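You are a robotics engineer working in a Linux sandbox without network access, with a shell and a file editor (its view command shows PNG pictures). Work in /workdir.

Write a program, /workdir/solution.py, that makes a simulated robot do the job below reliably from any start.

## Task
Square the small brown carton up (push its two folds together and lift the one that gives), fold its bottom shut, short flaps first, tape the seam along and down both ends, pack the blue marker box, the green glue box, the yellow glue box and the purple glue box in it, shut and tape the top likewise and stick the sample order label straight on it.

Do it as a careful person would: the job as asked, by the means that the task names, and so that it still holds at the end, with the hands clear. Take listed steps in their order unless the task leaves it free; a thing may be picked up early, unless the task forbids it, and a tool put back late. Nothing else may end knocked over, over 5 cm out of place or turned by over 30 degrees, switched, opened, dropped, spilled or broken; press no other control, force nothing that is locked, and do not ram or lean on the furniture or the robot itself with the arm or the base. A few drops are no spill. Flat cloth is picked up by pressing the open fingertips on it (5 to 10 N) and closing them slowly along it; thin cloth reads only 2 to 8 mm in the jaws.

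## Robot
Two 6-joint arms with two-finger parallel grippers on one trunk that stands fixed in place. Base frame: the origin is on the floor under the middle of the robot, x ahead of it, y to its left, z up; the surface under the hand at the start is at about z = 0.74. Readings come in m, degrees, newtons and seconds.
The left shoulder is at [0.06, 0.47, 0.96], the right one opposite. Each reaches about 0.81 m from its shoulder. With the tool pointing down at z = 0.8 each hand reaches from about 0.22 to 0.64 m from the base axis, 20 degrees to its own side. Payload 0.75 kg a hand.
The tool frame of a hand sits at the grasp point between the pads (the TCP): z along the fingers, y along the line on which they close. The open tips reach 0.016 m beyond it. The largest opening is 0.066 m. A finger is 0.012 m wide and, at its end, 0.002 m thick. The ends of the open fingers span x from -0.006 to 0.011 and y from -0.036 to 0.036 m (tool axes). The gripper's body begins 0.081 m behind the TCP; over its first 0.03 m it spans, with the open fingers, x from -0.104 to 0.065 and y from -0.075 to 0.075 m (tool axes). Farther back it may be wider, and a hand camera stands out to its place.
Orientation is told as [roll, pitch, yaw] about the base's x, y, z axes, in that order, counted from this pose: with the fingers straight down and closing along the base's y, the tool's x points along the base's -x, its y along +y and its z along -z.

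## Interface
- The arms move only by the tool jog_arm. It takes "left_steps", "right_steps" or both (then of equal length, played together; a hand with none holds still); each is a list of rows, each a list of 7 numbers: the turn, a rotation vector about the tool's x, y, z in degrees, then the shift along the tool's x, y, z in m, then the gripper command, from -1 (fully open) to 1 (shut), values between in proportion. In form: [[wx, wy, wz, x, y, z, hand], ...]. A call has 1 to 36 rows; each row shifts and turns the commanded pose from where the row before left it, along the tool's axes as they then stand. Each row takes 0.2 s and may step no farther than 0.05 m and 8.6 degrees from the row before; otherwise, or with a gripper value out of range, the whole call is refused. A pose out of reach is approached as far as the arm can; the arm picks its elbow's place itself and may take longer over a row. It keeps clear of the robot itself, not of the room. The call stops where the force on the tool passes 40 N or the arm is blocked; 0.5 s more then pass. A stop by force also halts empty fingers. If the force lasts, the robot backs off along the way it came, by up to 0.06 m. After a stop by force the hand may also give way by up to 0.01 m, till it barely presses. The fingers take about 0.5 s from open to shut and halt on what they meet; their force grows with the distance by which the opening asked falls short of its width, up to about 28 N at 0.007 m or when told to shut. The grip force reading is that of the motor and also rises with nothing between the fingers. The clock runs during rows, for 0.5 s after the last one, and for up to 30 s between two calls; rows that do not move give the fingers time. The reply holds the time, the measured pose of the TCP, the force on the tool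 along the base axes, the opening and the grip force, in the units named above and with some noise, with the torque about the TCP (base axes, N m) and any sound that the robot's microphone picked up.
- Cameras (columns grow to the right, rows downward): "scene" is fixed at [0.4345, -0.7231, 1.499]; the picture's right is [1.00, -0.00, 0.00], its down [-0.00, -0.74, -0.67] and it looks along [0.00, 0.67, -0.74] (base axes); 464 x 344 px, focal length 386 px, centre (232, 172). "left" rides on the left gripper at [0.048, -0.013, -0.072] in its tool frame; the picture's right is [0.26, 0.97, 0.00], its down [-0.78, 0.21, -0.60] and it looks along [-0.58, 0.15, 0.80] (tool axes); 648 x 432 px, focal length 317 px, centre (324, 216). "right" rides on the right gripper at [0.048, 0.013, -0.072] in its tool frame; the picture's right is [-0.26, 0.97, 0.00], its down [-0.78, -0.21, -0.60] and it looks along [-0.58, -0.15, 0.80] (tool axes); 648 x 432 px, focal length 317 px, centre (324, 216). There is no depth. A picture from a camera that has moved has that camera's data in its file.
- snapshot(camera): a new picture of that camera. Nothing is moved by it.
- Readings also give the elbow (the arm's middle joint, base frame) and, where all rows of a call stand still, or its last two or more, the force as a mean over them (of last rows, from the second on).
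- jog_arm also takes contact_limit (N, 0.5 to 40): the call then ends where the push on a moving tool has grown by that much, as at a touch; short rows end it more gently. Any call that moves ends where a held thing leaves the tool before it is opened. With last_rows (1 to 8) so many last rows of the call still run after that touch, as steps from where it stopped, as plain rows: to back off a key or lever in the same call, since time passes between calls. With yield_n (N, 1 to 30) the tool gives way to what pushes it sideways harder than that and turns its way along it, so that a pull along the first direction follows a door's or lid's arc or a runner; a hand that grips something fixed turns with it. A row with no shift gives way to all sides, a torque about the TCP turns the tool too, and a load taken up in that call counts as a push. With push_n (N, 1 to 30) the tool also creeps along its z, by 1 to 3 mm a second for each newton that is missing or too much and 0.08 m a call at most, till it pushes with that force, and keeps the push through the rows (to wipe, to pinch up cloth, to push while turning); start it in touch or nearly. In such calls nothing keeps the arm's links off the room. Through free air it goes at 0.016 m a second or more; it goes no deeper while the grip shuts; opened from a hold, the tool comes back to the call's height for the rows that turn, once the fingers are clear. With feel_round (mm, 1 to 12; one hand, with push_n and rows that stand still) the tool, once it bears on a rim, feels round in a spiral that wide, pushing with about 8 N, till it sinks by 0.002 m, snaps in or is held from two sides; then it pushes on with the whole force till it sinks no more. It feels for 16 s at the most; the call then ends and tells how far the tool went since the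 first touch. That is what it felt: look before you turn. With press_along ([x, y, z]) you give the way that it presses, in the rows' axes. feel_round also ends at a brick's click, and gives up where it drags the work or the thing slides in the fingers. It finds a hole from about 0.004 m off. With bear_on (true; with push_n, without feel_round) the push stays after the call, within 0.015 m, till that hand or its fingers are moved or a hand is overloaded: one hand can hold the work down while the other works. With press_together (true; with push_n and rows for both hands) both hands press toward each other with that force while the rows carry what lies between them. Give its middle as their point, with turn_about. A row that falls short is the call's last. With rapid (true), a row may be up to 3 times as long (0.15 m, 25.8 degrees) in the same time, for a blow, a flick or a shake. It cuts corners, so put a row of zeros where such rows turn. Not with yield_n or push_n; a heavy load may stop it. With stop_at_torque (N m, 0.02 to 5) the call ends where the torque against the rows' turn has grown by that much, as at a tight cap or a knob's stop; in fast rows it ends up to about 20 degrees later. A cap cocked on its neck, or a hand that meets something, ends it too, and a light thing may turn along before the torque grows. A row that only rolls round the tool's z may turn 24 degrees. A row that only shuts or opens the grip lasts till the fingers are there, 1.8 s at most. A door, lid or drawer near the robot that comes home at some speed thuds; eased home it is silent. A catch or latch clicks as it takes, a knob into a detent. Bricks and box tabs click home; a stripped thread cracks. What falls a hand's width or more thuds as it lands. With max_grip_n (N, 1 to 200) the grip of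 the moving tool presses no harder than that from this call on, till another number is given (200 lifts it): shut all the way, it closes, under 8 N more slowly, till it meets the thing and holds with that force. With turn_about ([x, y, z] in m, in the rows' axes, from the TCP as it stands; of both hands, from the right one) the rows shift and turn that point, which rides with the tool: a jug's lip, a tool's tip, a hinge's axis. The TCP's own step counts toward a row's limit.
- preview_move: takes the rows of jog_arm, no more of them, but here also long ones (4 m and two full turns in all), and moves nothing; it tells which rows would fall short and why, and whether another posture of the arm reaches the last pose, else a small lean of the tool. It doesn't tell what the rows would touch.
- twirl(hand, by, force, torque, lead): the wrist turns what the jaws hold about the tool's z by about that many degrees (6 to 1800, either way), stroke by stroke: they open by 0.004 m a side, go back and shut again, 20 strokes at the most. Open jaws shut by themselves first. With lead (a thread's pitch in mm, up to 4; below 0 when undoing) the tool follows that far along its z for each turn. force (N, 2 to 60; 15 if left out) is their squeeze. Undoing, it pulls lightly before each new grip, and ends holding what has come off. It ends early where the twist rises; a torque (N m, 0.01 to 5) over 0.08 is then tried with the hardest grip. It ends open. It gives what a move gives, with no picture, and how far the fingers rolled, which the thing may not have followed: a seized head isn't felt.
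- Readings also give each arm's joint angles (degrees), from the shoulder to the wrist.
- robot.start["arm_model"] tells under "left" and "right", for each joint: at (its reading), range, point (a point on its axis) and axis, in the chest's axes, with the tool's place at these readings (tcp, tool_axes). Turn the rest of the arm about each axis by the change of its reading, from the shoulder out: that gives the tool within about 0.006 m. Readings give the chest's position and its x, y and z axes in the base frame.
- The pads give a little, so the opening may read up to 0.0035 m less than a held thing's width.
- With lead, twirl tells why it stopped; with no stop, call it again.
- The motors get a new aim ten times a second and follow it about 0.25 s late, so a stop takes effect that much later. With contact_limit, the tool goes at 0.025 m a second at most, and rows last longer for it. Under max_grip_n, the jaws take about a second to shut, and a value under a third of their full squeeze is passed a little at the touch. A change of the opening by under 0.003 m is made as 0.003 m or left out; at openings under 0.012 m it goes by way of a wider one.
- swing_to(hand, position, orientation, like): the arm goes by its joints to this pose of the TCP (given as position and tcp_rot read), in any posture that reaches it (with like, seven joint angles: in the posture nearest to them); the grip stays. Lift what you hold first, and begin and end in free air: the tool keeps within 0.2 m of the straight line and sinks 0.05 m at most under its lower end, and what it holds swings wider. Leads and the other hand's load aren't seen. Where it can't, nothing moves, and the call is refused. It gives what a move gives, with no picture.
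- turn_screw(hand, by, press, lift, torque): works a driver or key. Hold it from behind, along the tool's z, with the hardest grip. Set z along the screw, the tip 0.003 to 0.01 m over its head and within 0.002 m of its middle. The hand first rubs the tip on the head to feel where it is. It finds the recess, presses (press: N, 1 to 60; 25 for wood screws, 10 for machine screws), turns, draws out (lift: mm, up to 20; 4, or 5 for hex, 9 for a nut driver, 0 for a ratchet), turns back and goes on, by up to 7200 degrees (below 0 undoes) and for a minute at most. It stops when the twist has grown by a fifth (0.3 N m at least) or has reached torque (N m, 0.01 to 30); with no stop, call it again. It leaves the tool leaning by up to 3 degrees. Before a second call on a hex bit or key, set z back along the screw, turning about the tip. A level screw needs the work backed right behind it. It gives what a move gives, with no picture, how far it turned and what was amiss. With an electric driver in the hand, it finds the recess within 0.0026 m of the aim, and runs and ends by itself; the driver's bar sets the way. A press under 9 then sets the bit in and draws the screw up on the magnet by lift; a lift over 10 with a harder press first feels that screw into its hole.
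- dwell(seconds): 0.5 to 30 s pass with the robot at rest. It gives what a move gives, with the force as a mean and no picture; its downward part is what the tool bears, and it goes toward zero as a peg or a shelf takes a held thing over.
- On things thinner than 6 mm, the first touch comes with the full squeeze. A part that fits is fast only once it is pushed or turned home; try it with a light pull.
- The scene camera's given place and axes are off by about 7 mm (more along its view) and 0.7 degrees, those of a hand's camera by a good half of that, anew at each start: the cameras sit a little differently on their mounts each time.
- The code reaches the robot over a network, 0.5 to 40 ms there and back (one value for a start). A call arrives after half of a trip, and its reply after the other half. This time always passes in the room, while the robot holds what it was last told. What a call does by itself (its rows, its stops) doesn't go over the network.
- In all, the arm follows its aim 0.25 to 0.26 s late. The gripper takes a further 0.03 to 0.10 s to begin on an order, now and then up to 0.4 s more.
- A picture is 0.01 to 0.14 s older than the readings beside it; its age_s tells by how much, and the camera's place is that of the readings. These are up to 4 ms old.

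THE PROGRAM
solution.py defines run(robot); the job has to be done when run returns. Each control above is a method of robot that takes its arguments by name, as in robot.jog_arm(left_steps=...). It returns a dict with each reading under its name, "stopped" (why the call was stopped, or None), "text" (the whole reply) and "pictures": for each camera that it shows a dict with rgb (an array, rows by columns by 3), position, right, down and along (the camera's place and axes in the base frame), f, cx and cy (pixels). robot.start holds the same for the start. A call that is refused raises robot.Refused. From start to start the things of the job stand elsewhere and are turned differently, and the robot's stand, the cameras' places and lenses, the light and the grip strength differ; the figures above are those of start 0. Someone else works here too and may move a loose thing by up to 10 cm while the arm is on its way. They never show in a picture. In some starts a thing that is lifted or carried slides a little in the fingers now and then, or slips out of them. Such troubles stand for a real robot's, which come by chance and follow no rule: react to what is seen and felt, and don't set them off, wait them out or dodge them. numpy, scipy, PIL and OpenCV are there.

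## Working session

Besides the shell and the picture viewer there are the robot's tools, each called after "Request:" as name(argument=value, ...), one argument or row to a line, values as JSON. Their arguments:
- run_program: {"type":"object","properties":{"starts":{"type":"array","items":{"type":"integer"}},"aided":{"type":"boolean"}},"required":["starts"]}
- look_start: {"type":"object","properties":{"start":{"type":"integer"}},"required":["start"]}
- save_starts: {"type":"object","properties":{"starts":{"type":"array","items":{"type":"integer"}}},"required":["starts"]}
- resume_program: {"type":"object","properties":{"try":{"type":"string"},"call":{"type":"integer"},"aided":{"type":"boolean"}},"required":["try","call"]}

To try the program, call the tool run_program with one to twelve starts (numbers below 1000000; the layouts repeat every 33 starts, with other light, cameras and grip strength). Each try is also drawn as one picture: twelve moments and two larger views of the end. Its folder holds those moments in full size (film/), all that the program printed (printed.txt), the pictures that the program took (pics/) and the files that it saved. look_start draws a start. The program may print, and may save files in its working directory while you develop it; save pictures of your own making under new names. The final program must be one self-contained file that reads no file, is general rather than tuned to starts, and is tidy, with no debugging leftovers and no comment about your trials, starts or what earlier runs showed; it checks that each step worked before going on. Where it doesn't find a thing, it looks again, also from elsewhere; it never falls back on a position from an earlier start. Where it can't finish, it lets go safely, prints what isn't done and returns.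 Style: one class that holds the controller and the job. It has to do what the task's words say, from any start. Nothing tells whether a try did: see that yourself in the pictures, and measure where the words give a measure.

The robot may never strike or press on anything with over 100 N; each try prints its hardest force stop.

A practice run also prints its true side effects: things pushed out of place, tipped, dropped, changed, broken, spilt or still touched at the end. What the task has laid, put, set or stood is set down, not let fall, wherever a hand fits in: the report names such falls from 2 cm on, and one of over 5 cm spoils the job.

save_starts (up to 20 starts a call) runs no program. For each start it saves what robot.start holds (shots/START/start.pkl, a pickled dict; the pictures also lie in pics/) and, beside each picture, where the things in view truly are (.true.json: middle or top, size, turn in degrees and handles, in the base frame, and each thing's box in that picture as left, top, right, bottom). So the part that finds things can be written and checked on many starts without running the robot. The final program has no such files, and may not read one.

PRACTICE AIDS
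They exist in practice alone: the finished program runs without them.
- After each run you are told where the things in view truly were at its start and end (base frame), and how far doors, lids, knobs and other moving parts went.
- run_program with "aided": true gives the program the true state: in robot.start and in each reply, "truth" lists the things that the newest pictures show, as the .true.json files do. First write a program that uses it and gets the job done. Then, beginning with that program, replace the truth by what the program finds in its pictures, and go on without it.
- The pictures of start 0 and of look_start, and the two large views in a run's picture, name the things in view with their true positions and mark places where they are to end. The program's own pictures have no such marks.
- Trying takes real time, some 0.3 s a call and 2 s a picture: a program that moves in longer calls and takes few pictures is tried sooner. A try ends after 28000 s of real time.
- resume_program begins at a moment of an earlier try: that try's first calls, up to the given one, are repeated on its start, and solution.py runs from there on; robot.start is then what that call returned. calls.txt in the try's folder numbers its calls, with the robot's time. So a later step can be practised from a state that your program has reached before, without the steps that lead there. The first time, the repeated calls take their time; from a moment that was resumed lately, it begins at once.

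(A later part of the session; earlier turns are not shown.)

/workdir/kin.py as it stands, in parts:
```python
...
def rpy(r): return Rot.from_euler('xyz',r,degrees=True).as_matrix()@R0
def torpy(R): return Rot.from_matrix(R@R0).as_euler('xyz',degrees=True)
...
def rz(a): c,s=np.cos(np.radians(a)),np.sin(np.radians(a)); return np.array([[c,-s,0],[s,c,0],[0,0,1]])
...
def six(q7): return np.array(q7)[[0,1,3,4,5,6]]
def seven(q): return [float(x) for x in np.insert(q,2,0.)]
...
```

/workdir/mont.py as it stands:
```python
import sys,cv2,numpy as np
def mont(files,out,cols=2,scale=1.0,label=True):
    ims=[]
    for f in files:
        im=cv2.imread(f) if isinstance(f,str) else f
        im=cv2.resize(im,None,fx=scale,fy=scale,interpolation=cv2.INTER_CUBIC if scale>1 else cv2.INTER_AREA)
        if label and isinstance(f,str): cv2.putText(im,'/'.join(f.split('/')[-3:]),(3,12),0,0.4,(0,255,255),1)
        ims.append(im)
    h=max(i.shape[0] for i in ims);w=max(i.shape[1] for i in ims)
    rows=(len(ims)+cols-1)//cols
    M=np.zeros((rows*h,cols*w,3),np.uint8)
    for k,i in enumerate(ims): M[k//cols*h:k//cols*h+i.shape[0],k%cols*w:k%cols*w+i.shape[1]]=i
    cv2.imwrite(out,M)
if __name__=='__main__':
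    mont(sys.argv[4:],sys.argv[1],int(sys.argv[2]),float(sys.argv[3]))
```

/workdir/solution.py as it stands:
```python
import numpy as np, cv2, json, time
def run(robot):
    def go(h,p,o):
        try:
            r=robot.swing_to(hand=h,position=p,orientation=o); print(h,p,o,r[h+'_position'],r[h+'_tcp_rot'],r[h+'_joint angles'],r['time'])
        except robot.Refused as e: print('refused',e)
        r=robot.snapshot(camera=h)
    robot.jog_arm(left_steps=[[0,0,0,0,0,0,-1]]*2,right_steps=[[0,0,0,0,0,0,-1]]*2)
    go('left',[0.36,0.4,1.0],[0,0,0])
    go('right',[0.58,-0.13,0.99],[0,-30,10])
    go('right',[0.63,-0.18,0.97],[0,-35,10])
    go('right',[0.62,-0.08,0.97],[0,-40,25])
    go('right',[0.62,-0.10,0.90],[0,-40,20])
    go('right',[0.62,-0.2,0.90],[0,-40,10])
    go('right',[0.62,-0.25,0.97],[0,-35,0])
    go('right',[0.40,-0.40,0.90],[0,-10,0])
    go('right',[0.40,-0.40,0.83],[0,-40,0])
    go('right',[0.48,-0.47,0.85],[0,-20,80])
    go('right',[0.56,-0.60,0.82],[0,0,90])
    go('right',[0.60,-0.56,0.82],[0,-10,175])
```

View /workdir/v/a.png

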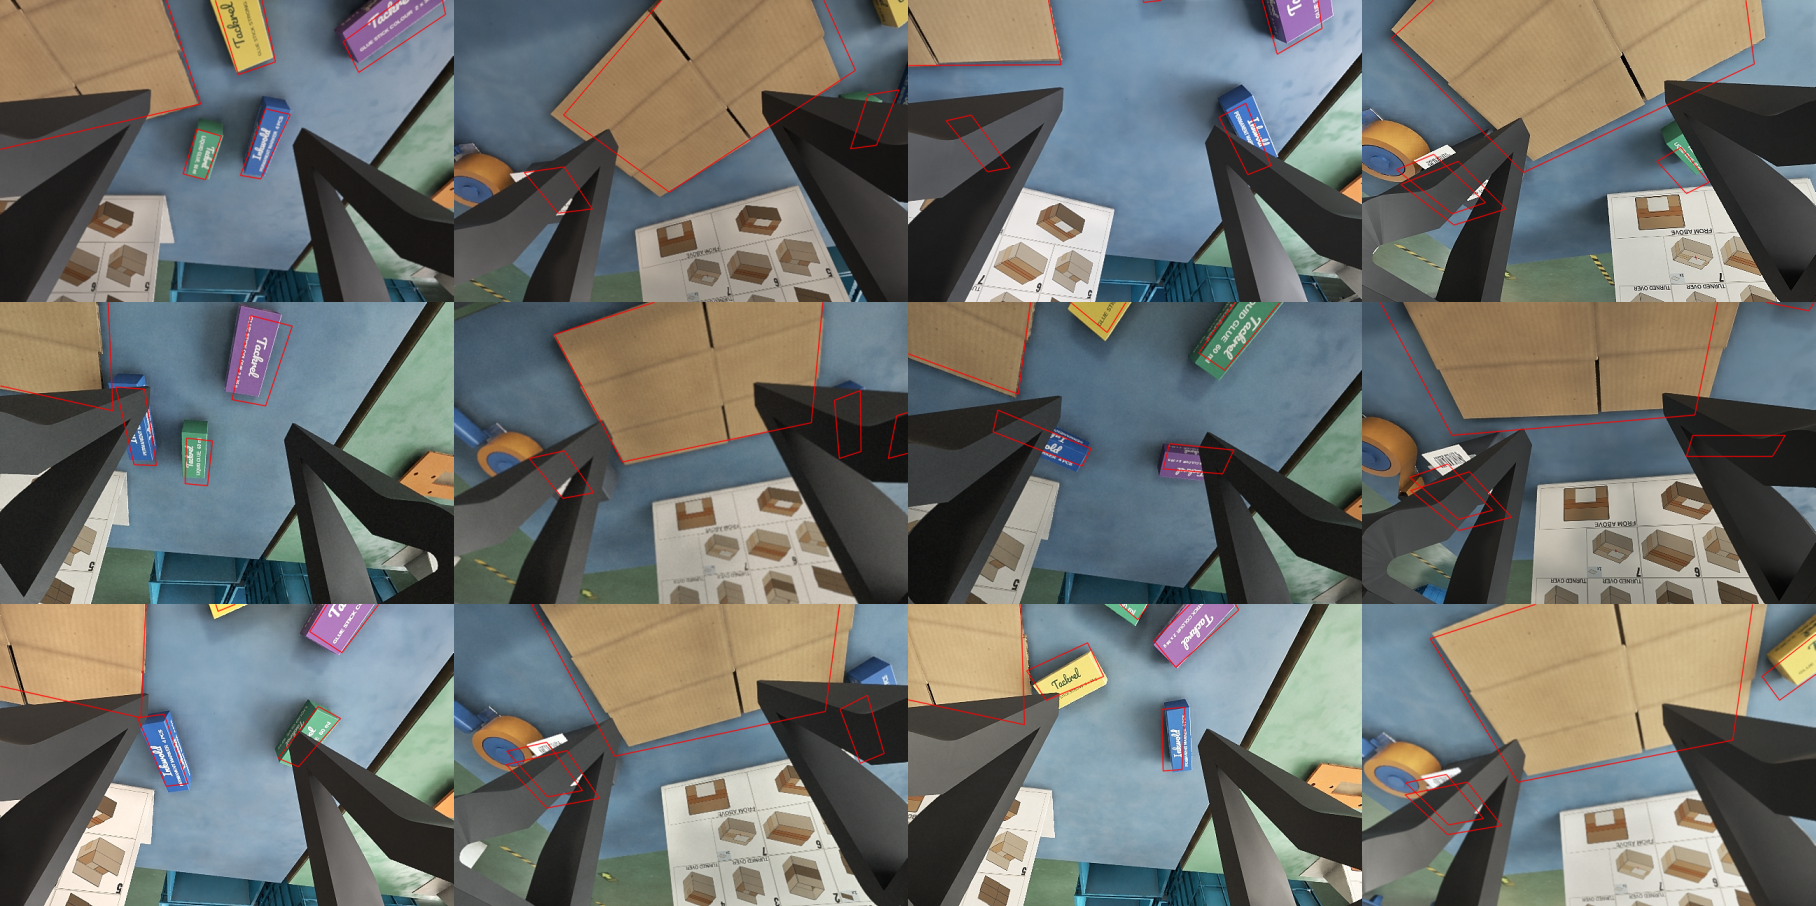

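```bash
cd /workdir; cat > ctl0.py <<'E'
import pickle, cv2
np.set_printoptions(precision=3,suppress=True,linewidth=200)
HANDS=('left','right')
def unit(v): v=np.asarray(v,float); return v/np.linalg.norm(v)
def frame(z,x):
    z=unit(z);x=unit(np.asarray(x,float)-z*np.dot(x,z)); return np.c_[x,np.cross(z,x),z]
def rv(R): return Rot.from_matrix(R).as_rotvec()
def ex(v): return Rot.from_rotvec(v).as_matrix()
class C:
    def __init__(s,robot,state=None):
        s.r=robot;s.last=robot.start;s.n=0;s.log=[];s.pics=[];s.T={}
        s.cmd={h:s.meas(h) for h in HANDS};s.g={h:-1. for h in HANDS}
        if state: s.__dict__.update(state)
        s.took(robot.start,0)
    def took(s,r,k=1):
        s.n+=k
        if 'left_position' in r: s.last=r
        for t in r.get('truth',[]): s.T[t['name']]=t
        s.vis=[t['name'] for t in r.get('truth',[])]
        return r
    def rec(s,kind):
        s.log.append(dict(n=s.n,kind=kind,cmd=dict(s.cmd),g=dict(s.g),r={k:v for k,v in s.last.items() if k not in('pictures','text')}))
    def meas(s,h): return np.array(s.last[h+'_position']),rpy(s.last[h+'_tcp_rot'])
    def q(s,h): return six(s.last[h+'_joint angles'])
    def play(s,paths,**o):
        n=max(len(p) for p in paths.values())
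        for i in range(0,n,36):
            a={}
            for h,P in paths.items():
                rows=[];p,R=s.cmd[h]
                for k in range(i,min(i+36,n)):
                    p2,R2,g=P[min(k,len(P)-1)]
                    rows.append([float(x) for x in np.r_[np.degrees(rv(R.T@R2)),R.T@(p2-p),g]]);p,R=p2,R2;s.g[h]=g
                s.cmd[h]=(p,R);a[h+'_steps']=rows
            r=s.took(s.r.jog_arm(**a,**o));s.rec('jog')
            if r['stopped']:
                print('STOP',s.n,r['stopped'],[ (h,s.cmd[h][0],s.meas(h)[0]) for h in paths])
                for h in paths: s.cmd[h]=s.meas(h)
                return r
            extra=[l for l in r['text'].split('\n') if any(w in l for w in('short','sound','heard','slip','left the'))]
            if extra: print(s.n,extra)
        return r
    def move(s,left=None,right=None,v=.12,w=35,hold=0,**o):
        W={h:(x if isinstance(x,list) else [x]) for h,x in zip(HANDS,(left,right)) if x is not None}
        cur={h:s.cmd[h]+(s.g[h],) for h in W};P={h:[] for h in W}
        for i in range(max(len(x) for x in W.values())):
            tg={}
            for h in W:
                t=W[h][min(i,len(W[h])-1)]
                tg[h]=(np.asarray(t[0],float) if t[0] is not None else cur[h][0],t[1] if len(t)>1 and t[1] is not None else cur[h][1],t[2] if len(t)>2 else cur[h][2])
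            n=max(max(np.linalg.norm(tg[h][0]-cur[h][0])/(v*.2),np.degrees(np.linalg.norm(rv(cur[h][1].T@tg[h][1])))/(w*.2)) for h in W)
            n=max(1,int(np.ceil(n-1e-6)))
            for h in W:
                a,b=cur[h],tg[h];d=rv(a[1].T@b[1])
                P[h]+=[(a[0]+(b[0]-a[0])*k/n,a[1]@ex(d*k/n),b[2]) for k in range(1,n+1)]
            cur=tg
        for h in W: P[h]+=[P[h][-1]]*hold
        return s.play(P,**o)
    def settle(s,left=None,right=None,k=2):
        W={h:x for h,x in zip(HANDS,(left,right)) if x is not None}
        for i in range(k):
            a={}
            for h,t in W.items():
                p,R=s.meas(h);a[h]=(s.cmd[h][0]+.8*(t[0]-p),ex(.8*rv(t[1]@R.T))@s.cmd[h][1])
            s.move(**a)
    def grip(s,h,g,n=4,**o): return s.move(**{h:(None,None,g)},hold=n,**o)
    def swing(s,h,p,R,like=None):
        a={} if like is None else dict(like=seven(like))
        r=s.took(s.r.swing_to(hand=h,position=[float(x) for x in p],orientation=[float(x) for x in torpy(R)],**a))
        s.cmd[h]=(np.array(p,float),R);s.rec('swing')
        if r['stopped']: print('SWING STOP',r['stopped'])
    def snap(s,c,tag=''):
        r=s.took(s.r.snapshot(camera=c));p=r['pictures'][c]
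        cv2.imwrite(f'x{s.n:04d}_{c}_{tag}.png',p['rgb'][:,:,::-1])
        s.pics.append(dict(n=s.n,c=c,tag=tag,cam={k:v for k,v in p.items() if k!='rgb'},r={k:v for k,v in s.last.items() if k not in('pictures','text','truth')},truth=r.get('truth'),cmd=dict(s.cmd)))
        return p
    def carton(s):
        o=''
        for t in s.last.get('truth',[]):
            n=t['name']
            if n=='small brown carton': o=f"base {t['centre']} yaw {t['yaw']} tilt {t['tilt']} "+o
            elif 'now' in t: o+=''.join(w[0] for w in n.split()[3:] if w!='flap').replace('bb','BB').upper()+f" {t['now']:.0f} "
        return o
    def tell(s,tag='',hands=HANDS):
        o=f'[{s.n}] {tag} t={s.last["time"]} '
        for h in hands: o+=f"{h[0].upper()} p{s.meas(h)[0]} e{np.round((s.meas(h)[0]-s.cmd[h][0])*1e3).astype(int)} F{s.last[h+'_ft_force']} gap {s.last[h+'_finger_gap']*1e3:.0f} | "
        print(o+s.carton())
    def mark(s,name):
        st={k:v for k,v in s.__dict__.items() if k not in('r','last','log','pics')}
        pickle.dump(st,open(f'state_{name}.pkl','wb'));print('MARK',name,s.n)
    def dump(s): pickle.dump((s.log,s.pics),open('log.pkl','wb'))
def run(robot):
    c=C(robot,STATE)
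    try: job(c)
    finally: c.dump()
E
cat > mk.py <<'E'
import sys,pickle,base64
src=open('kin.py').read()+open('ctl0.py').read()
st='STATE=None\n'
if len(sys.argv)>2: 
    st='import base64\nSTATE=pickle.loads(base64.b64decode(%r))\n'%base64.b64encode(open(sys.argv[2],'rb').read())
    print('resume at call',pickle.load(open(sys.argv[2],'rb'))['n'])
open('solution.py','w').write(src+st+open(sys.argv[1]).read())
E
mkdir -p ex; cat > ex/a1.py <<'E'
def job(c):
    t=c.T['small brown carton'];o=np.array(t['centre']);u=rz(t['yaw'])[:,0];Z=np.array([0,0,1.]);o[2]=.74
    def tool(d,a): 
        a=np.radians(a);return frame(d*np.sin(a)-Z*np.cos(a),-d*np.cos(a)-Z*np.sin(a))
    RL=tool(u,45);RR=tool(-u,35)
    def at(p,R): return (p-R[:,2]*.016,R)
    c.move(left=at(o-.15*u+.12*Z,RL),right=at(o+.31*u+.14*Z,RR))
    c.tell('above')
    l=at(o-.14*u+.03*Z,RL);r=at(o+.305*u+.03*Z,RR)
    c.move(left=l,right=r);c.tell('low');c.settle(l,r);c.tell('settled')
    c.snap('scene');c.snap('left');c.snap('right')
    for i in range(5):
        c.move(left=(c.cmd['left'][0]-.008*Z,),right=(c.cmd['right'][0]-.008*Z,),v=.04);c.tell('down')
    c.mark('down')
    c.snap('scene');c.snap('left');c.snap('right')
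    c.move(left=(c.cmd['left'][0]+.02*u,),right=(c.cmd['right'][0]-.015*u,),v=.04);c.tell('touch')
    for i in range(4):
        c.move(right=(c.cmd['right'][0]-.006*u,),v=.04);c.tell('push')
    c.snap('scene');c.snap('left');c.snap('right')
    p0=c.cmd['right'][0].copy()
    for a in range(10,101,10):
        a_=np.radians(a)
        c.move(right=(p0+.17*(np.cos(a_)-1)*u+.17*np.sin(a_)*Z,),v=.06);c.tell(f'arc {a}')
        if a%30==0: c.snap('scene')
    c.snap('scene');c.snap('left');c.snap('right')
    c.move(right=(c.cmd['right'][0]+.1*u+.03*Z,),v=.06);c.tell('off')
    c.took(c.r.dwell(seconds=5));c.tell('later')
    c.snap('scene')
E
python3 mk.py ex/a1.py
cat > sh.sh <<'E'
#!/bin/bash
# sh.sh [cols scale pattern] : print + montage of latest run
D=$(ls -d /workdir/runs/* | sort -V | tail -1); echo $D
cd /workdir; python3 mont.py v/a.png ${1:-4} ${2:-0.75} $(find $D -name "x*${3}*.png" | sort)
E
chmod +x sh.sh
```

```text
(no output)
```

Request:
run_program(
  starts=[9],
  aided=true,
)

```text
start 9: the program ran to its end; ended at 35 s after 42 calls; force stops 3, the hardest at 50 N; side effects: none; picture: runs/006_start9/film.png
truly, at the start (base frame, m): small brown carton middle [0.38, 0.075, 0.742], turned -90.0 degrees; blue marker box middle [0.521, 0.247, 0.76], turned -169.0 degrees; small brown carton inside top [0.335, 0.075, 0.828], turned -90.0 degrees; green glue box middle [0.562, 0.35, 0.761], turned -173.0 degrees; yellow glue box middle [0.227, 0.336, 0.754], turned -101.0 degrees; purple glue box middle [0.381, 0.401, 0.754], turned 3.0 degrees; sample order label middle [0.475, -0.31, 0.815], turned -90.0 degrees; small brown carton back bottom flap middle [0.286, -0.095, 0.752], turned to 0.0 degrees (shut 90.0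, open 0.0); small brown carton front bottom flap middle [0.286, 0.075, 0.742], turned to 0.0 degrees (shut 90.0, open 0.0); small brown carton back wall middle [0.38, -0.095, 0.752], turned to 178.0 degrees (shut 90.0, open 0.0); small brown carton left bottom flap middle [0.29, 0.11, 0.749], turned to 0.0 degrees (shut 90.0, open 0.0); small brown carton right bottom flap middle [0.29, -0.13, 0.745], turned to -0.0 degrees (shut 90.0, open 0.0); small brown carton left wall middle [0.38, 0.11, 0.749], turned to 2.0 degrees (shut 90.0, open 0.0); small brown carton right wall middle [0.38, -0.13, 0.745], turned to 2.0 degrees (shut 90.0, open 0.0); small brown carton left top flap middle [0.47, 0.11, 0.749], turned to 0.0 degrees (shut 90.0, open 0.0); small brown carton back top flap middle [0.474, -0.095, 0.752], turned to 0.0 degrees (shut 90.0, open 0.0)
truly, at the end (base frame, m): small brown carton middle [0.38, 0.075, 0.742], turned -90.0 degrees; blue marker box middle [0.521, 0.247, 0.76], turned -169.0 degrees; small brown carton inside top [0.335, 0.075, 0.828], turned -90.0 degrees; green glue box middle [0.562, 0.35, 0.761], turned -173.0 degrees; yellow glue box middle [0.227, 0.336, 0.754], turned -101.0 degrees; purple glue box middle [0.381, 0.401, 0.754], turned 3.0 degrees; sample order label middle [0.477, -0.307, 0.815], turned -92.0 degrees; small brown carton left wall middle [0.38, 0.11, 0.749], turned to 2.0 degrees (shut 90.0, open 0.0); small brown carton left bottom flap middle [0.29, 0.11, 0.749], turned to 0.0 degrees (shut 90.0, open 0.0); small brown carton left top flap middle [0.47, 0.11, 0.749], turned to 0.0 degrees (shut 90.0, open 0.0); small brown carton front bottom flap middle [0.286, 0.075, 0.742], turned to 0.0 degrees (shut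 90.0, open 0.0); small brown carton front top flap middle [0.474, 0.075, 0.742], turned to 0.0 degrees (shut 90.0, open 0.0); small brown carton back wall middle [0.38, -0.095, 0.752], turned to 178.0 degrees (shut 90.0, open 0.0); small brown carton right wall middle [0.38, -0.13, 0.745], turned to 2.0 degrees (shut 90.0, open 0.0); small brown carton back top flap middle [0.474, -0.095, 0.752], turned to 0.0 degrees (shut 90.0, open 0.0); small brown carton back bottom flap middle [0.286, -0.095, 0.752], turned to 0.0 degrees (shut 90.0, open 0.0)
truly, parts that move: small brown carton back bottom flap turns from 90 (shut) to 0 (open) degrees: 0 at the start, 0 to 0 on the way, 0 at the end; small brown carton front bottom flap turns from 90 (shut) to 0 (open) degrees: 0 at the start, 0 to 0 on the way, 0 at the end; small brown carton back wall turns from 90 (shut) to 0 (open) degrees: 178 at the start, 178 to 178 on the way, 178 at the end; small brown carton left bottom flap turns from 90 (shut) to 0 (open) degrees: 0 at the start, 0 to 0 on the way, 0 at the end; small brown carton right bottom flap turns from 90 (shut) to 0 (open) degrees: -0 at the start, -0 to -0 on the way, -0 at the end; small brown carton left wall turns from 90 (shut) to 0 (open) degrees: 2 at the start, 2 to 2 on the way, 2 at the end; small brown carton right wall turns from 90 (shut) to 0 (open) degrees: 2 at the start, 2 to 2 on the way, 2 at the end; small brown carton left top flap turns from 90 (shut) to 0 (open) degrees: 0 at the start, 0 to 0 on the way, 0 at the end
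 F[-0.6, -0.3, -3.7] gap 66 | base [0.38, 0.075, 0.742] yaw -90.0 tilt 0 LW 2 RW 2 BW 178 LB 0 RT -0 LT 0 RB -0 BT 0 BB 0 
[26] arc 30 t=18.5 L p[0.382 0.223 0.763] e[0 0 0] F[1.0, -0.1, -0.2] gap 66 | R p[ 0.386 -0.183  0.865] e[  0 -10 -13] F[-0.1, -0.5, -3.5] gap 66 | base [0.38, 0.075, 0.742] yaw -90.0 tilt 0 LW 2 RW 2 LB 0 BW 178 LT 0 RT -0 RB -0 BT 0 FB 0 
[28] arc 40 t=19.6 L p[0.382 0.223 0.763] e[0 0 0] F[0.0, 0.1, -0.1] gap 66 | R p[ 0.386 -0.166  0.888] e[  1 -10 -14] F[0.4, -0.1, -3.8] gap 66 | base [0.38, 0.075, 0.742] yaw -90.0 tilt 0 LW 2 LB 0 LT 0 RW 2 BW 178 RT -0 FB 0 BT 0 FT 0 
[29] arc 50 t=20.8 L p[0.382 0.223 0.763] e[0 0 0] F[0.2, 0.1, 0.5] gap 66 | R p[ 0.387 -0.146  0.91 ] e[  2 -11 -13] F[0.0, 0.3, -3.5] gap 66 | base [0.38, 0.075, 0.742] yaw -90.0 tilt 0 LW 2 LB 0 LT 0 RW 2 BW 178 FB 0 FT 0 RT -0 BT 0 
[30] arc 60 t=21.9 L p[0.382 0.223 0.763] e[0 0 0] F[1.6, -0.2, 0.7] gap 66 | R p[ 0.389 -0.121  0.932] e[  3 -10  -8] F[-1.8, -1.9, -2.8] gap 66 | base [0.38, 0.075, 0.742] yaw -90.0 tilt 0 LW 2 LB 0 LT 0 FB 0 FT 0 BW 178 RW 2 BT 0 RT -0 
[32] arc 70 t=23.1 L p[0.382 0.223 0.763] e[0 0 0] F[0.6, 0.0, 0.4] gap 66 | R p[ 0.39  -0.094  0.955] e[ 5 -9  2] F[-3.3, -3.8, -0.3] gap 66 | base [0.38, 0.075, 0.742] yaw -90.0 tilt 0 LW 2 LB 0 LT 0 FB 0 FT 0 BW 178 RW 2 BT 0 RT -0 
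[33] arc 80 t=24.2 L p[0.382 0.223 0.763] e[0 0 0] F[1.1, -0.8, 0.1] gap 66 | R p[ 0.391 -0.065  0.963] e[ 5 -9  2] F[-5.1, -4.2, -1.0] gap 66 | base [0.38, 0.075, 0.742] yaw -90.0 tilt 0 LW 2 LB 0 LT 0 FB 0 FT 0 BW 178 RW 2 BT 0 BB 0 
[34] arc 90 t=25.3 L p[0.382 0.223 0.763] e[0 0 0] F[0.6, -0.8, 1.3] gap 66 | R p[ 0.392 -0.035  0.964] e[ 6 -9  1] F[-3.7, -3.9, -1.2] gap 66 | base [0.38, 0.075, 0.742] yaw -90.0 tilt 0 LW 2 LB 0 LT 0 FB 0 FT 0 BW 178 BT 0 RW 2 BB 0 
[36] arc 100 t=26.5 L p[0.382 0.223 0.763] e[0 0 0] F[0.0, -0.7, -0.9] gap 66 | R p[ 0.394 -0.008  0.961] e[  8 -11   0] F[-4.0, -5.3, -0.5] gap 66 | base [0.38, 0.075, 0.742] yaw -90.0 tilt 0 LW 2 LB 0 LT 0 FB 0 FT 0 BW 178 BT 0 RW 2 BB 0 
[40] off t=29.0 L p[0.382 0.223 0.763] e[0 0 0] F[-0.4, -0.3, 0.0] gap 66 | R p[ 0.392 -0.102  0.981] e[  7  -5 -10] F[4.4, 2.7, 0.1] gap 66 | base [0.38, 0.075, 0.742] yaw -90.0 tilt 0 LW 2 LB 0 LT 0 FB 0 FT 0 BW 178 RW 2 BT 0 BB 0 
[41] later t=34.5 L p[0.382 0.223 0.764] e[0 0 0] F[-0.4, 0.1, 0.1] gap 66 | R p[ 0.392 -0.103  0.981] e[  6  -6 -10] F[3.4, 2.9, -0.5] gap 66 | base [0.38, 0.075, 0.742] yaw -90.0 tilt 0 LW 2 LB 0 LT 0 FB 0 FT 0 BW 178 RW 2 BT 0 BB 0
```

```bash
cd /workdir; ./sh.sh; ls runs/006*; cat runs/006*/printed.txt
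```

```text
/workdir/runs/006_start9
calls.txt
film
film.png
log.pkl
pics
printed.txt
solution.py
state_down.pkl
x0005_scene_.png
x0006_left_.png
x0007_right_.png
x0013_scene_.png
x0014_left_.png
x0015_right_.png
x0021_scene_.png
x0022_left_.png
x0023_right_.png
x0027_scene_.png
x0031_scene_.png
x0035_scene_.png
x0037_scene_.png
x0038_left_.png
x0039_right_.png
x0042_scene_.png
[1] above t=3.6 L p[0.378 0.236 0.874] e[-2  0  3] F[-5.2, 0.7, 0.6] gap 66 | R p[ 0.381 -0.241  0.902] e[1 3 9] F[0.2, 0.5, 1.9] gap 66 | base [0.38, 0.075, 0.742] yaw -90.0 tilt 0 LW 2 LB 0 RW 2 LT 0 BW 178 RB -0 FB 0 FT 0 
[2] low t=5.1 L p[0.38  0.227 0.785] e[0 1 3] F[-3.9, 1.5, 1.8] gap 66 | R p[ 0.383 -0.233  0.797] e[ 3  6 14] F[-2.1, 0.6, 12.2] gap 66 | base [0.38, 0.075, 0.742] yaw -90.0 tilt 0 RW 2 LW 2 LB 0 BW 178 RB -0 LT 0 BT 0 FB 0 
[4] settled t=6.6 L p[0.382 0.225 0.782] e[ 3 -1  3] F[-1.5, 0.7, 2.3] gap 66 | R p[ 0.384 -0.233  0.794] e[ 9 16 32] F[-11.3, 1.3, 33.2] gap 64 | base [0.38, 0.075, 0.742] yaw -90.0 tilt 0 RW 2 LW 2 LB 0 BW 178 RB -0 LT 0 BT 0 FB 0 
STOP 8 stopped in row 1 (right hand): the force on the tool passed its limit at 45 N (the readings are from after the stop); the commanded pose is now the measured one [('left', array([0.38 , 0.226, 0.77 ]), array([0.379, 0.226, 0.774])), ('right', array([ 0.375, -0.249,  0.754]), array([ 0.385, -0.232,  0.795]))]
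[8] down t=7.6 L p[0.379 0.226 0.774] e[0 0 0] F[0.9, -0.9, -1.8] gap 66 | R p[ 0.385 -0.232  0.795] e[0 0 0] F[-6.9, -3.6, 8.4] gap 64 | base [0.38, 0.075, 0.742] yaw -90.0 tilt 0 RW 2 LW 2 LB 0 RT -0 BW 178 RB -0 LT 0 BT 0 
[9] down t=8.3 L p[0.381 0.225 0.775] e[ 2 -1  9] F[-1.4, 1.7, 2.0] gap 66 | R p[ 0.386 -0.231  0.795] e[1 1 8] F[-13.9, -8.2, 14.4] gap 64 | base [0.38, 0.075, 0.742] yaw -90.0 tilt 0 RW 2 LW 2 LB 0 RT -0 BW 178 RB -0 LT 0 BT 0 
[10] down t=9.1 L p[0.38  0.225 0.767] e[1 0 9] F[-3.4, 0.9, 2.8] gap 66 | R p[ 0.387 -0.23   0.794] e[ 2  2 15] F[-21.0, -12.3, 26.6] gap 62 | base [0.38, 0.075, 0.742] yaw -90.0 tilt 0 RW 2 LW 2 RT -0 LB 0 BW 178 RB -0 LT 0 BT 0 
STOP 11 stopped in row 1 (right hand): the force on the tool passed its limit at 50 N (the readings are from after the stop); the commanded pose is now the measured one [('left', array([0.379, 0.226, 0.75 ]), array([0.38 , 0.226, 0.763])), ('right', array([ 0.385, -0.232,  0.771]), array([ 0.386, -0.23 ,  0.795]))]
[11] down t=9.9 L p[0.38  0.226 0.763] e[0 0 0] F[2.2, -1.1, 0.0] gap 66 | R p[ 0.386 -0.23   0.795] e[0 0 0] F[-11.2, -4.5, 10.2] gap 64 | base [0.38, 0.075, 0.742] yaw -90.0 tilt 0 RW 2 LW 2 LB 0 RT -0 BW 178 RB -0 LT 0 BT 0 
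[12] down t=10.7 L p[0.381 0.225 0.763] e[0 0 8] F[-5.1, 5.8, 12.3] gap 66 | R p[ 0.387 -0.229  0.794] e[1 1 8] F[-13.1, -7.8, 13.6] gap 64 | base [0.38, 0.075, 0.742] yaw -90.0 tilt 0 RW 2 LW 2 RT -0 LB 0 BW 178 RB -0 LT 0 BT 0 
MARK down 12
STOP 16 stopped in row 3 (left hand): the force on the tool passed its limit at 40 N (the readings are from after the stop); the commanded pose is now the measured one [('left', array([0.38 , 0.206, 0.755]), array([0.382, 0.223, 0.763])), ('right', array([ 0.386, -0.215,  0.787]), array([ 0.386, -0.22 ,  0.793]))]
[16] touch t=12.0 L p[0.382 0.223 0.763] e[0 0 0] F[-0.2, 0.8, 2.3] gap 66 | R p[ 0.386 -0.22   0.793] e[0 0 0] F[3.0, 7.3, 0.5] gap 66 | base [0.38, 0.075, 0.742] yaw -90.0 tilt 0 RW 2 LW 2 RT -0 BW 178 LB 0 RB -0 LT 0 BT 0 
[17] push t=12.8 L p[0.382 0.223 0.763] e[0 0 0] F[-0.2, -0.5, -0.4] gap 66 | R p[ 0.386 -0.22   0.793] e[ 1 -6  0] F[-0.5, 0.0, 5.0] gap 66 | base [0.38, 0.075, 0.742] yaw -90.0 tilt 0 RW 2 LW 2 RT -0 BW 178 LB 0 RB -0 LT 0 BT 0 
[18] push t=13.5 L p[0.382 0.223 0.763] e[0 0 0] F[0.9, -0.5, 0.1] gap 66 | R p[ 0.387 -0.218  0.793] e[  1 -10   0] F[-4.2, -5.4, 7.3] gap 66 | base [0.38, 0.075, 0.742] yaw -90.0 tilt 0 RW 2 LW 2 RT -0 BW 178 LB 0 RB -0 LT 0 BT 0 
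[19] push t=14.2 L p[0.382 0.223 0.763] e[0 0 0] F[-0.2, 0.1, -0.5] gap 66 | R p[ 0.386 -0.211  0.795] e[ 0 -9  2] F[-2.5, -2.0, 1.4] gap 66 | base [0.38, 0.075, 0.742] yaw -90.0 tilt 0 RW 2 LW 2 BW 178 RT -0 LB 0 RB -0 LT 0 BT 0 
[20] push t=15.0 L p[0.382 0.223 0.763] e[0 0 0] F[-0.1, -0.2, -0.8] gap 66 | R p[ 0.386 -0.204  0.796] e[ 0 -8  3] F[-3.6, -1.7, 2.4] gap 66 | base [0.38, 0.075, 0.742] yaw -90.0 tilt 0 RW 2 LW 2 BW 178 RT -0 RB -0 LB 0 BT 0 LT 0 
[24] arc 10 t=16.2 L p[0.382 0.223 0.763] e[0 0 0] F[0.5, -0.4, 0.6] gap 66 | R p[ 0.384 -0.204  0.812] e[ -2 -10 -10] F[-0.7, -1.5, -3.1] gap 66 | base [0.38, 0.075, 0.742] yaw -90.0 tilt 0 RW 2 LW 2 BW 178 RT -0 LB 0 RB -0 LT 0 BT 0 
[25] arc 20 t=17.4 L p[0.382 0.223 0.763] e[0 0 0] F[0.3, -0.1, 0.4] gap 66 | R p[ 0.385 -0.196  0.84 ] e[ -1 -10 -11] F[-0.6, -0.3, -3.7] gap 66 | base [0.38, 0.075, 0.742] yaw -90.0 tilt 0 LW 2 RW 2 BW 178 LB 0 RT -0 LT 0 RB -0 BT 0 BB 0 
[26] arc 30 t=18.5 L p[0.382 0.223 0.763] e[0 0 0] F[1.0, -0.1, -0.2] gap 66 | R p[ 0.386 -0.183  0.865] e[  0 -10 -13] F[-0.1, -0.5, -3.5] gap 66 | base [0.38, 0.075, 0.742] yaw -90.0 tilt 0 LW 2 RW 2 LB 0 BW 178 LT 0 RT -0 RB -0 BT 0 FB 0 
[28] arc 40 t=19.6 L p[0.382 0.223 0.763] e[0 0 0] F[0.0, 0.1, -0.1] gap 66 | R p[ 0.386 -0.166  0.888] e[  1 -10 -14] F[0.4, -0.1, -3.8] gap 66 | base [0.38, 0.075, 0.742] yaw -90.0 tilt 0 LW 2 LB 0 LT 0 RW 2 BW 178 RT -0 FB 0 BT 0 FT 0 
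[29] arc 50 t=20.8 L p[0.382 0.223 0.763] e[0 0 0] F[0.2, 0.1, 0.5] gap 66 | R p[ 0.387 -0.146  0.91 ] e[  2 -11 -13] F[0.0, 0.3, -3.5] gap 66 | base [0.38, 0.075, 0.742] yaw -90.0 tilt 0 LW 2 LB 0 LT 0 RW 2 BW 178 FB 0 FT 0 RT -0 BT 0 
[30] arc 60 t=21.9 L p[0.382 0.223 0.763] e[0 0 0] F[1.6, -0.2, 0.7] gap 66 | R p[ 0.389 -0.121  0.932] e[  3 -10  -8] F[-1.8, -1.9, -2.8] gap 66 | base [0.38, 0.075, 0.742] yaw -90.0 tilt 0 LW 2 LB 0 LT 0 FB 0 FT 0 BW 178 RW 2 BT 0 RT -0 
[32] arc 70 t=23.1 L p[0.382 0.223 0.763] e[0 0 0] F[0.6, 0.0, 0.4] gap 66 | R p[ 0.39  -0.094  0.955] e[ 5 -9  2] F[-3.3, -3.8, -0.3] gap 66 | base [0.38, 0.075, 0.742] yaw -90.0 tilt 0 LW 2 LB 0 LT 0 FB 0 FT 0 BW 178 RW 2 BT 0 RT -0 
[33] arc 80 t=24.2 L p[0.382 0.223 0.763] e[0 0 0] F[1.1, -0.8, 0.1] gap 66 | R p[ 0.391 -0.065  0.963] e[ 5 -9  2] F[-5.1, -4.2, -1.0] gap 66 | base [0.38, 0.075, 0.742] yaw -90.0 tilt 0 LW 2 LB 0 LT 0 FB 0 FT 0 BW 178 RW 2 BT 0 BB 0 
[34] arc 90 t=25.3 L p[0.382 0.223 0.763] e[0 0 0] F[0.6, -0.8, 1.3] gap 66 | R p[ 0.392 -0.035  0.964] e[ 6 -9  1] F[-3.7, -3.9, -1.2] gap 66 | base [0.38, 0.075, 0.742] yaw -90.0 tilt 0 LW 2 LB 0 LT 0 FB 0 FT 0 BW 178 BT 0 RW 2 BB 0 
[36] arc 100 t=26.5 L p[0.382 0.223 0.763] e[0 0 0] F[0.0, -0.7, -0.9] gap 66 | R p[ 0.394 -0.008  0.961] e[  8 -11   0] F[-4.0, -5.3, -0.5] gap 66 | base [0.38, 0.075, 0.742] yaw -90.0 tilt 0 LW 2 LB 0 LT 0 FB 0 FT 0 BW 178 BT 0 RW 2 BB 0 
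[40] off t=29.0 L p[0.382 0.223 0.763] e[0 0 0] F[-0.4, -0.3, 0.0] gap 66 | R p[ 0.392 -0.102  0.981] e[  7  -5 -10] F[4.4, 2.7, 0.1] gap 66 | base [0.38, 0.075, 0.742] yaw -90.0 tilt 0 LW 2 LB 0 LT 0 FB 0 FT 0 BW 178 RW 2 BT 0 BB 0 
[41] later t=34.5 L p[0.382 0.223 0.764] e[0 0 0] F[-0.4, 0.1, 0.1] gap 66 | R p[ 0.392 -0.103  0.981] e[  6  -6 -10] F[3.4, 2.9, -0.5] gap 66 | base [0.38, 0.075, 0.742] yaw -90.0 tilt 0 LW 2 LB 0 LT 0 FB 0 FT 0 BW 178 RW 2 BT 0 BB 0 
```

```bash
cd /workdir; D=runs/006_start9; python3 mont.py v/a.png 3 1 $D/x0005* $D/x0006* $D/x0007* $D/x0021* $D/x0022* $D/x0023* $D/x0035*
```

```text
(no output)
```

View /workdir/v/a.png

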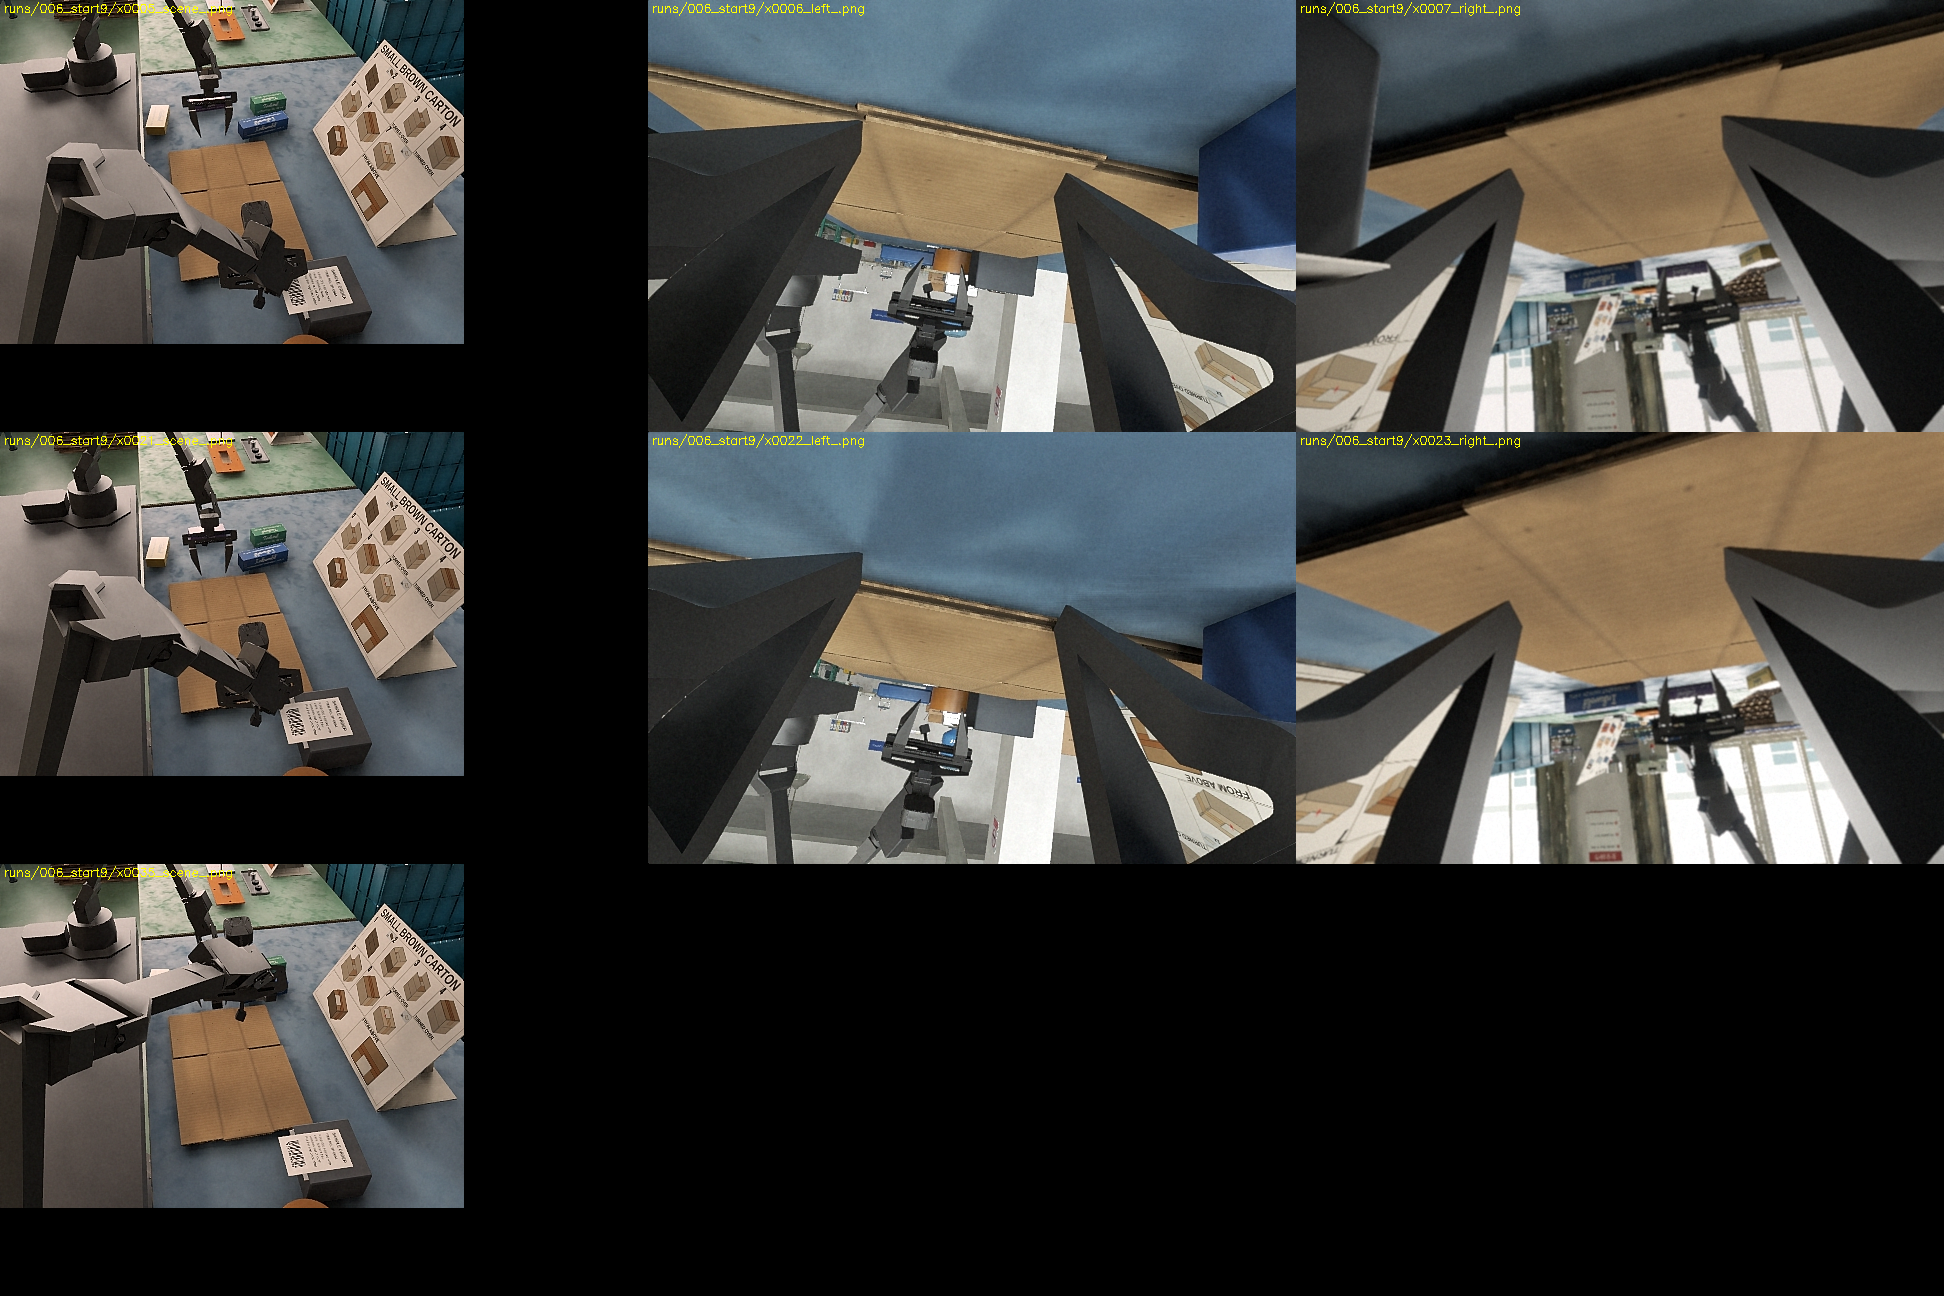

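```bash
cd /workdir; python3 - <<'E'
s=open('ctl0.py').read()
s=s.replace("HANDS=('left','right')\n","HANDS=('left','right')\n_out=open('out.txt','w')\ndef print(*a): _out.write(' '.join(str(x) for x in a)+'\\n');_out.flush()\nZ=np.array([0,0,1.])\n",1)
s=s.replace("print('STOP',s.n,r['stopped'],[ (h,s.cmd[h][0],s.meas(h)[0]) for h in paths])","print('STOP',s.n,r['stopped'].replace('(the readings are from after the stop)','').replace('the commanded pose is now the measured one','cmd=meas'))")
s=s.replace("    def carton(s):\n        o=''\n        for t in s.last.get('truth',[]):","    def carton(s):\n        o=''\n        for t in sorted(s.last.get('truth',[]),key=lambda t:t['name']):")
s=s.replace("""elif 'now' in t: o+=''.join(w[0] for w in n.split()[3:] if w!='flap').replace('bb','BB').upper()+f" {t['now']:.0f} \"""","""elif 'now' in t and (abs(t['now'])>.6) and 'back wall' not in n: o+=''.join(w[0] for w in n.split()[3:] if w!='flap').upper()+f"{t['now']:.0f} \"""")
s=s.replace("""o=f"base {t['centre']} yaw {t['yaw']} tilt {t['tilt']} "+o""","""o=f"B{np.round(np.array(t['centre'])*1e3).astype(int)} y{t['yaw']:.0f} t{t['tilt']} "+o""")
s=s.replace("""p{s.meas(h)[0]} e{np.round((s.meas(h)[0]-s.cmd[h][0])*1e3).astype(int)} F{s.last[h+'_ft_force']} gap {s.last[h+'_finger_gap']*1e3:.0f} | \"""","""{I(s.meas(h)[0]*1e3)} e{I((s.meas(h)[0]-s.cmd[h][0])*1e3)} F{I(s.last[h+'_ft_force'])} g{s.last[h+'_finger_gap']*1e3:.0f}| \"""")
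s=s.replace("""o=f'[{s.n}] {tag} t={s.last["time"]} '""","""o=f'[{s.n}] {tag} '""")
s=s.replace("def unit(v)","def I(v): return '('+','.join(str(int(round(x))) for x in v)+')'\ndef unit(v)",1)
s=s.replace("    finally: c.dump()","    except Exception:\n        import traceback;print(traceback.format_exc())\n    finally: c.dump()")
open('ctl0.py','w').write(s)
E
cat > sh.sh <<'E'
#!/bin/bash
# sh.sh [cols scale pattern] : print + montage of latest run
D=$(ls -d /workdir/runs/* | sort -V | tail -1); echo $D; cat $D/out.txt
cd /workdir; python3 mont.py v/a.png ${1:-4} ${2:-0.75} $(find $D -name "x*${3}*.png" | sort)
E
cat > ex/a1.py <<'E'
def job(c):
    t=c.T['small brown carton'];o=np.array(t['centre']);u=rz(t['yaw'])[:,0];o[2]=.74
    def tool(d,a): 
        a=np.radians(a);return frame(d*np.sin(a)-Z*np.cos(a),-d*np.cos(a)-Z*np.sin(a))
    RL=tool(u,45);RR=tool(-u,40)
    def at(p,R): return (p-R[:,2]*.016,R)
    c.move(left=at(o-.15*u+.12*Z,RL),right=at(o+.31*u+.14*Z,RR))
    l=at(o-.14*u+.025*Z,RL);r=at(o+.31*u+.025*Z,RR)
    c.move(left=l,right=r);c.settle(l,r);c.tell('settled')
    for h in HANDS:
        c.move(**{h:(c.cmd[h][0]-.04*Z,)},v=.02,contact_limit=6);c.tell('touch')
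        c.move(**{h:(c.cmd[h][0]+.004*Z,)},v=.02);c.tell('up')
    c.mark('down')
    c.move(left=(c.cmd['left'][0]+.02*u,),right=(c.cmd['right'][0]-.02*u,),v=.04);c.tell('touch')
    for i in range(4):
        c.move(right=(c.cmd['right'][0]-.006*u,),v=.04);c.tell('push')
    c.snap('scene');c.snap('left');c.snap('right')
    p0=c.cmd['right'][0].copy()
    for a in range(10,101,10):
        a_=np.radians(a)
        c.move(right=(p0+.17*(np.cos(a_)-1)*u+.17*np.sin(a_)*Z,),v=.06);c.tell(f'arc {a}')
        if a%30==0: c.snap('scene')
    c.snap('left');c.snap('right')
    c.move(right=(c.cmd['right'][0]+.1*u+.03*Z,),v=.06);c.tell('off')
    c.took(c.r.dwell(seconds=5));c.tell('later')
    c.snap('scene')
E
python3 mk.py ex/a1.py
```

```text
(no output)
```

Request:
run_program(
  starts=[15],
  aided=true,
)

```text
start 15: the program ran to its end; ended at 35 s after 34 calls; force stops 0; side effects: none; picture: runs/007_start15/film.png
truly, at the start (base frame, m): small brown carton middle [0.411, 0.04, 0.742], turned -75.0 degrees; blue marker box middle [0.644, 0.133, 0.76], turned -18.0 degrees; small brown carton inside top [0.368, 0.029, 0.828], turned -75.0 degrees; green glue box middle [0.691, 0.393, 0.761], turned -167.0 degrees; yellow glue box middle [0.385, 0.25, 0.754], turned 104.0 degrees; purple glue box middle [0.488, 0.458, 0.754], turned -69.0 degrees; sample order label middle [0.628, -0.34, 0.815], turned -66.0 degrees; small brown carton front bottom flap middle [0.32, 0.016, 0.742], turned to 0.0 degrees (shut 90.0, open 0.0); small brown carton back bottom flap middle [0.364, -0.148, 0.752], turned to 0.0 degrees (shut 90.0, open 0.0); small brown carton left bottom flap middle [0.315, 0.051, 0.749], turned to 0.0 degrees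 (shut 90.0, open 0.0); small brown carton back wall middle [0.455, -0.124, 0.752], turned to 178.0 degrees (shut 90.0, open 0.0); small brown carton left wall middle [0.402, 0.074, 0.749], turned to 2.0 degrees (shut 90.0, open 0.0); small brown carton right bottom flap middle [0.377, -0.181, 0.745], turned to -0.0 degrees (shut 90.0, open 0.0); small brown carton right wall middle [0.464, -0.158, 0.745], turned to 2.0 degrees (shut 90.0, open 0.0); small brown carton front top flap middle [0.502, 0.064, 0.742], turned to 0.0 degrees (shut 90.0, open 0.0); small brown carton left top flap middle [0.489, 0.097, 0.749], turned to 0.0 degrees (shut 90.0, open 0.0)
truly, at the end (base frame, m): small brown carton middle [0.41, 0.055, 0.742], turned -76.0 degrees; blue marker box middle [0.644, 0.133, 0.76], turned -18.0 degrees; small brown carton inside top [0.367, 0.044, 0.828], turned -76.0 degrees; green glue box middle [0.691, 0.393, 0.761], turned -167.0 degrees; yellow glue box middle [0.383, 0.253, 0.754], turned 105.0 degrees; purple glue box middle [0.488, 0.458, 0.754], turned -69.0 degrees; sample order label middle [0.628, -0.34, 0.815], turned -66.0 degrees; small brown carton left wall middle [0.401, 0.089, 0.749], turned to 2.0 degrees (shut 90.0, open 0.0); small brown carton left top flap middle [0.488, 0.111, 0.749], turned to 0.0 degrees (shut 90.0, open 0.0); small brown carton left bottom flap middle [0.314, 0.066, 0.749], turned to 0.0 degrees (shut 90.0, open 0.0); small brown carton front top flap middle [0.501, 0.078, 0.742], turned to 0.0 degrees (shut 90.0, open 0.0); small brown carton front bottom flap middle [0.319, 0.031, 0.742], turned to 0.0 degrees (shut 90.0, open 0.0); small brown carton back wall middle [0.452, -0.11, 0.752], turned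 to 178.0 degrees (shut 90.0, open 0.0); small brown carton right wall middle [0.461, -0.144, 0.745], turned to 2.0 degrees (shut 90.0, open 0.0); small brown carton back top flap middle [0.543, -0.087, 0.752], turned to 0.0 degrees (shut 90.0, open 0.0); small brown carton right top flap middle [0.548, -0.122, 0.745], turned to -0.0 degrees (shut 90.0, open 0.0)
truly, parts that move: small brown carton front bottom flap turns from 90 (shut) to 0 (open) degrees: 0 at the start, 0 to 0 on the way, 0 at the end; small brown carton back bottom flap turns from 90 (shut) to 0 (open) degrees: 0 at the start, 0 to 0 on the way, 0 at the end; small brown carton left bottom flap turns from 90 (shut) to 0 (open) degrees: 0 at the start, 0 to 0 on the way, 0 at the end; small brown carton back wall turns from 90 (shut) to 0 (open) degrees: 178 at the start, 178 to 178 on the way, 178 at the end; small brown carton left wall turns from 90 (shut) to 0 (open) degrees: 2 at the start, 2 to 2 on the way, 2 at the end; small brown carton right bottom flap turns from 90 (shut) to 0 (open) degrees: -0 at the start, -0 to -0 on the way, -0 at the end; small brown carton right wall turns from 90 (shut) to 0 (open) degrees: 2 at the start, 2 to 2 on the way, 2 at the end; small brown carton front top flap turns from 90 (shut) to 0 (open) degrees: 0 at the start, 0 to 0 on the way, 0 at the end
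```

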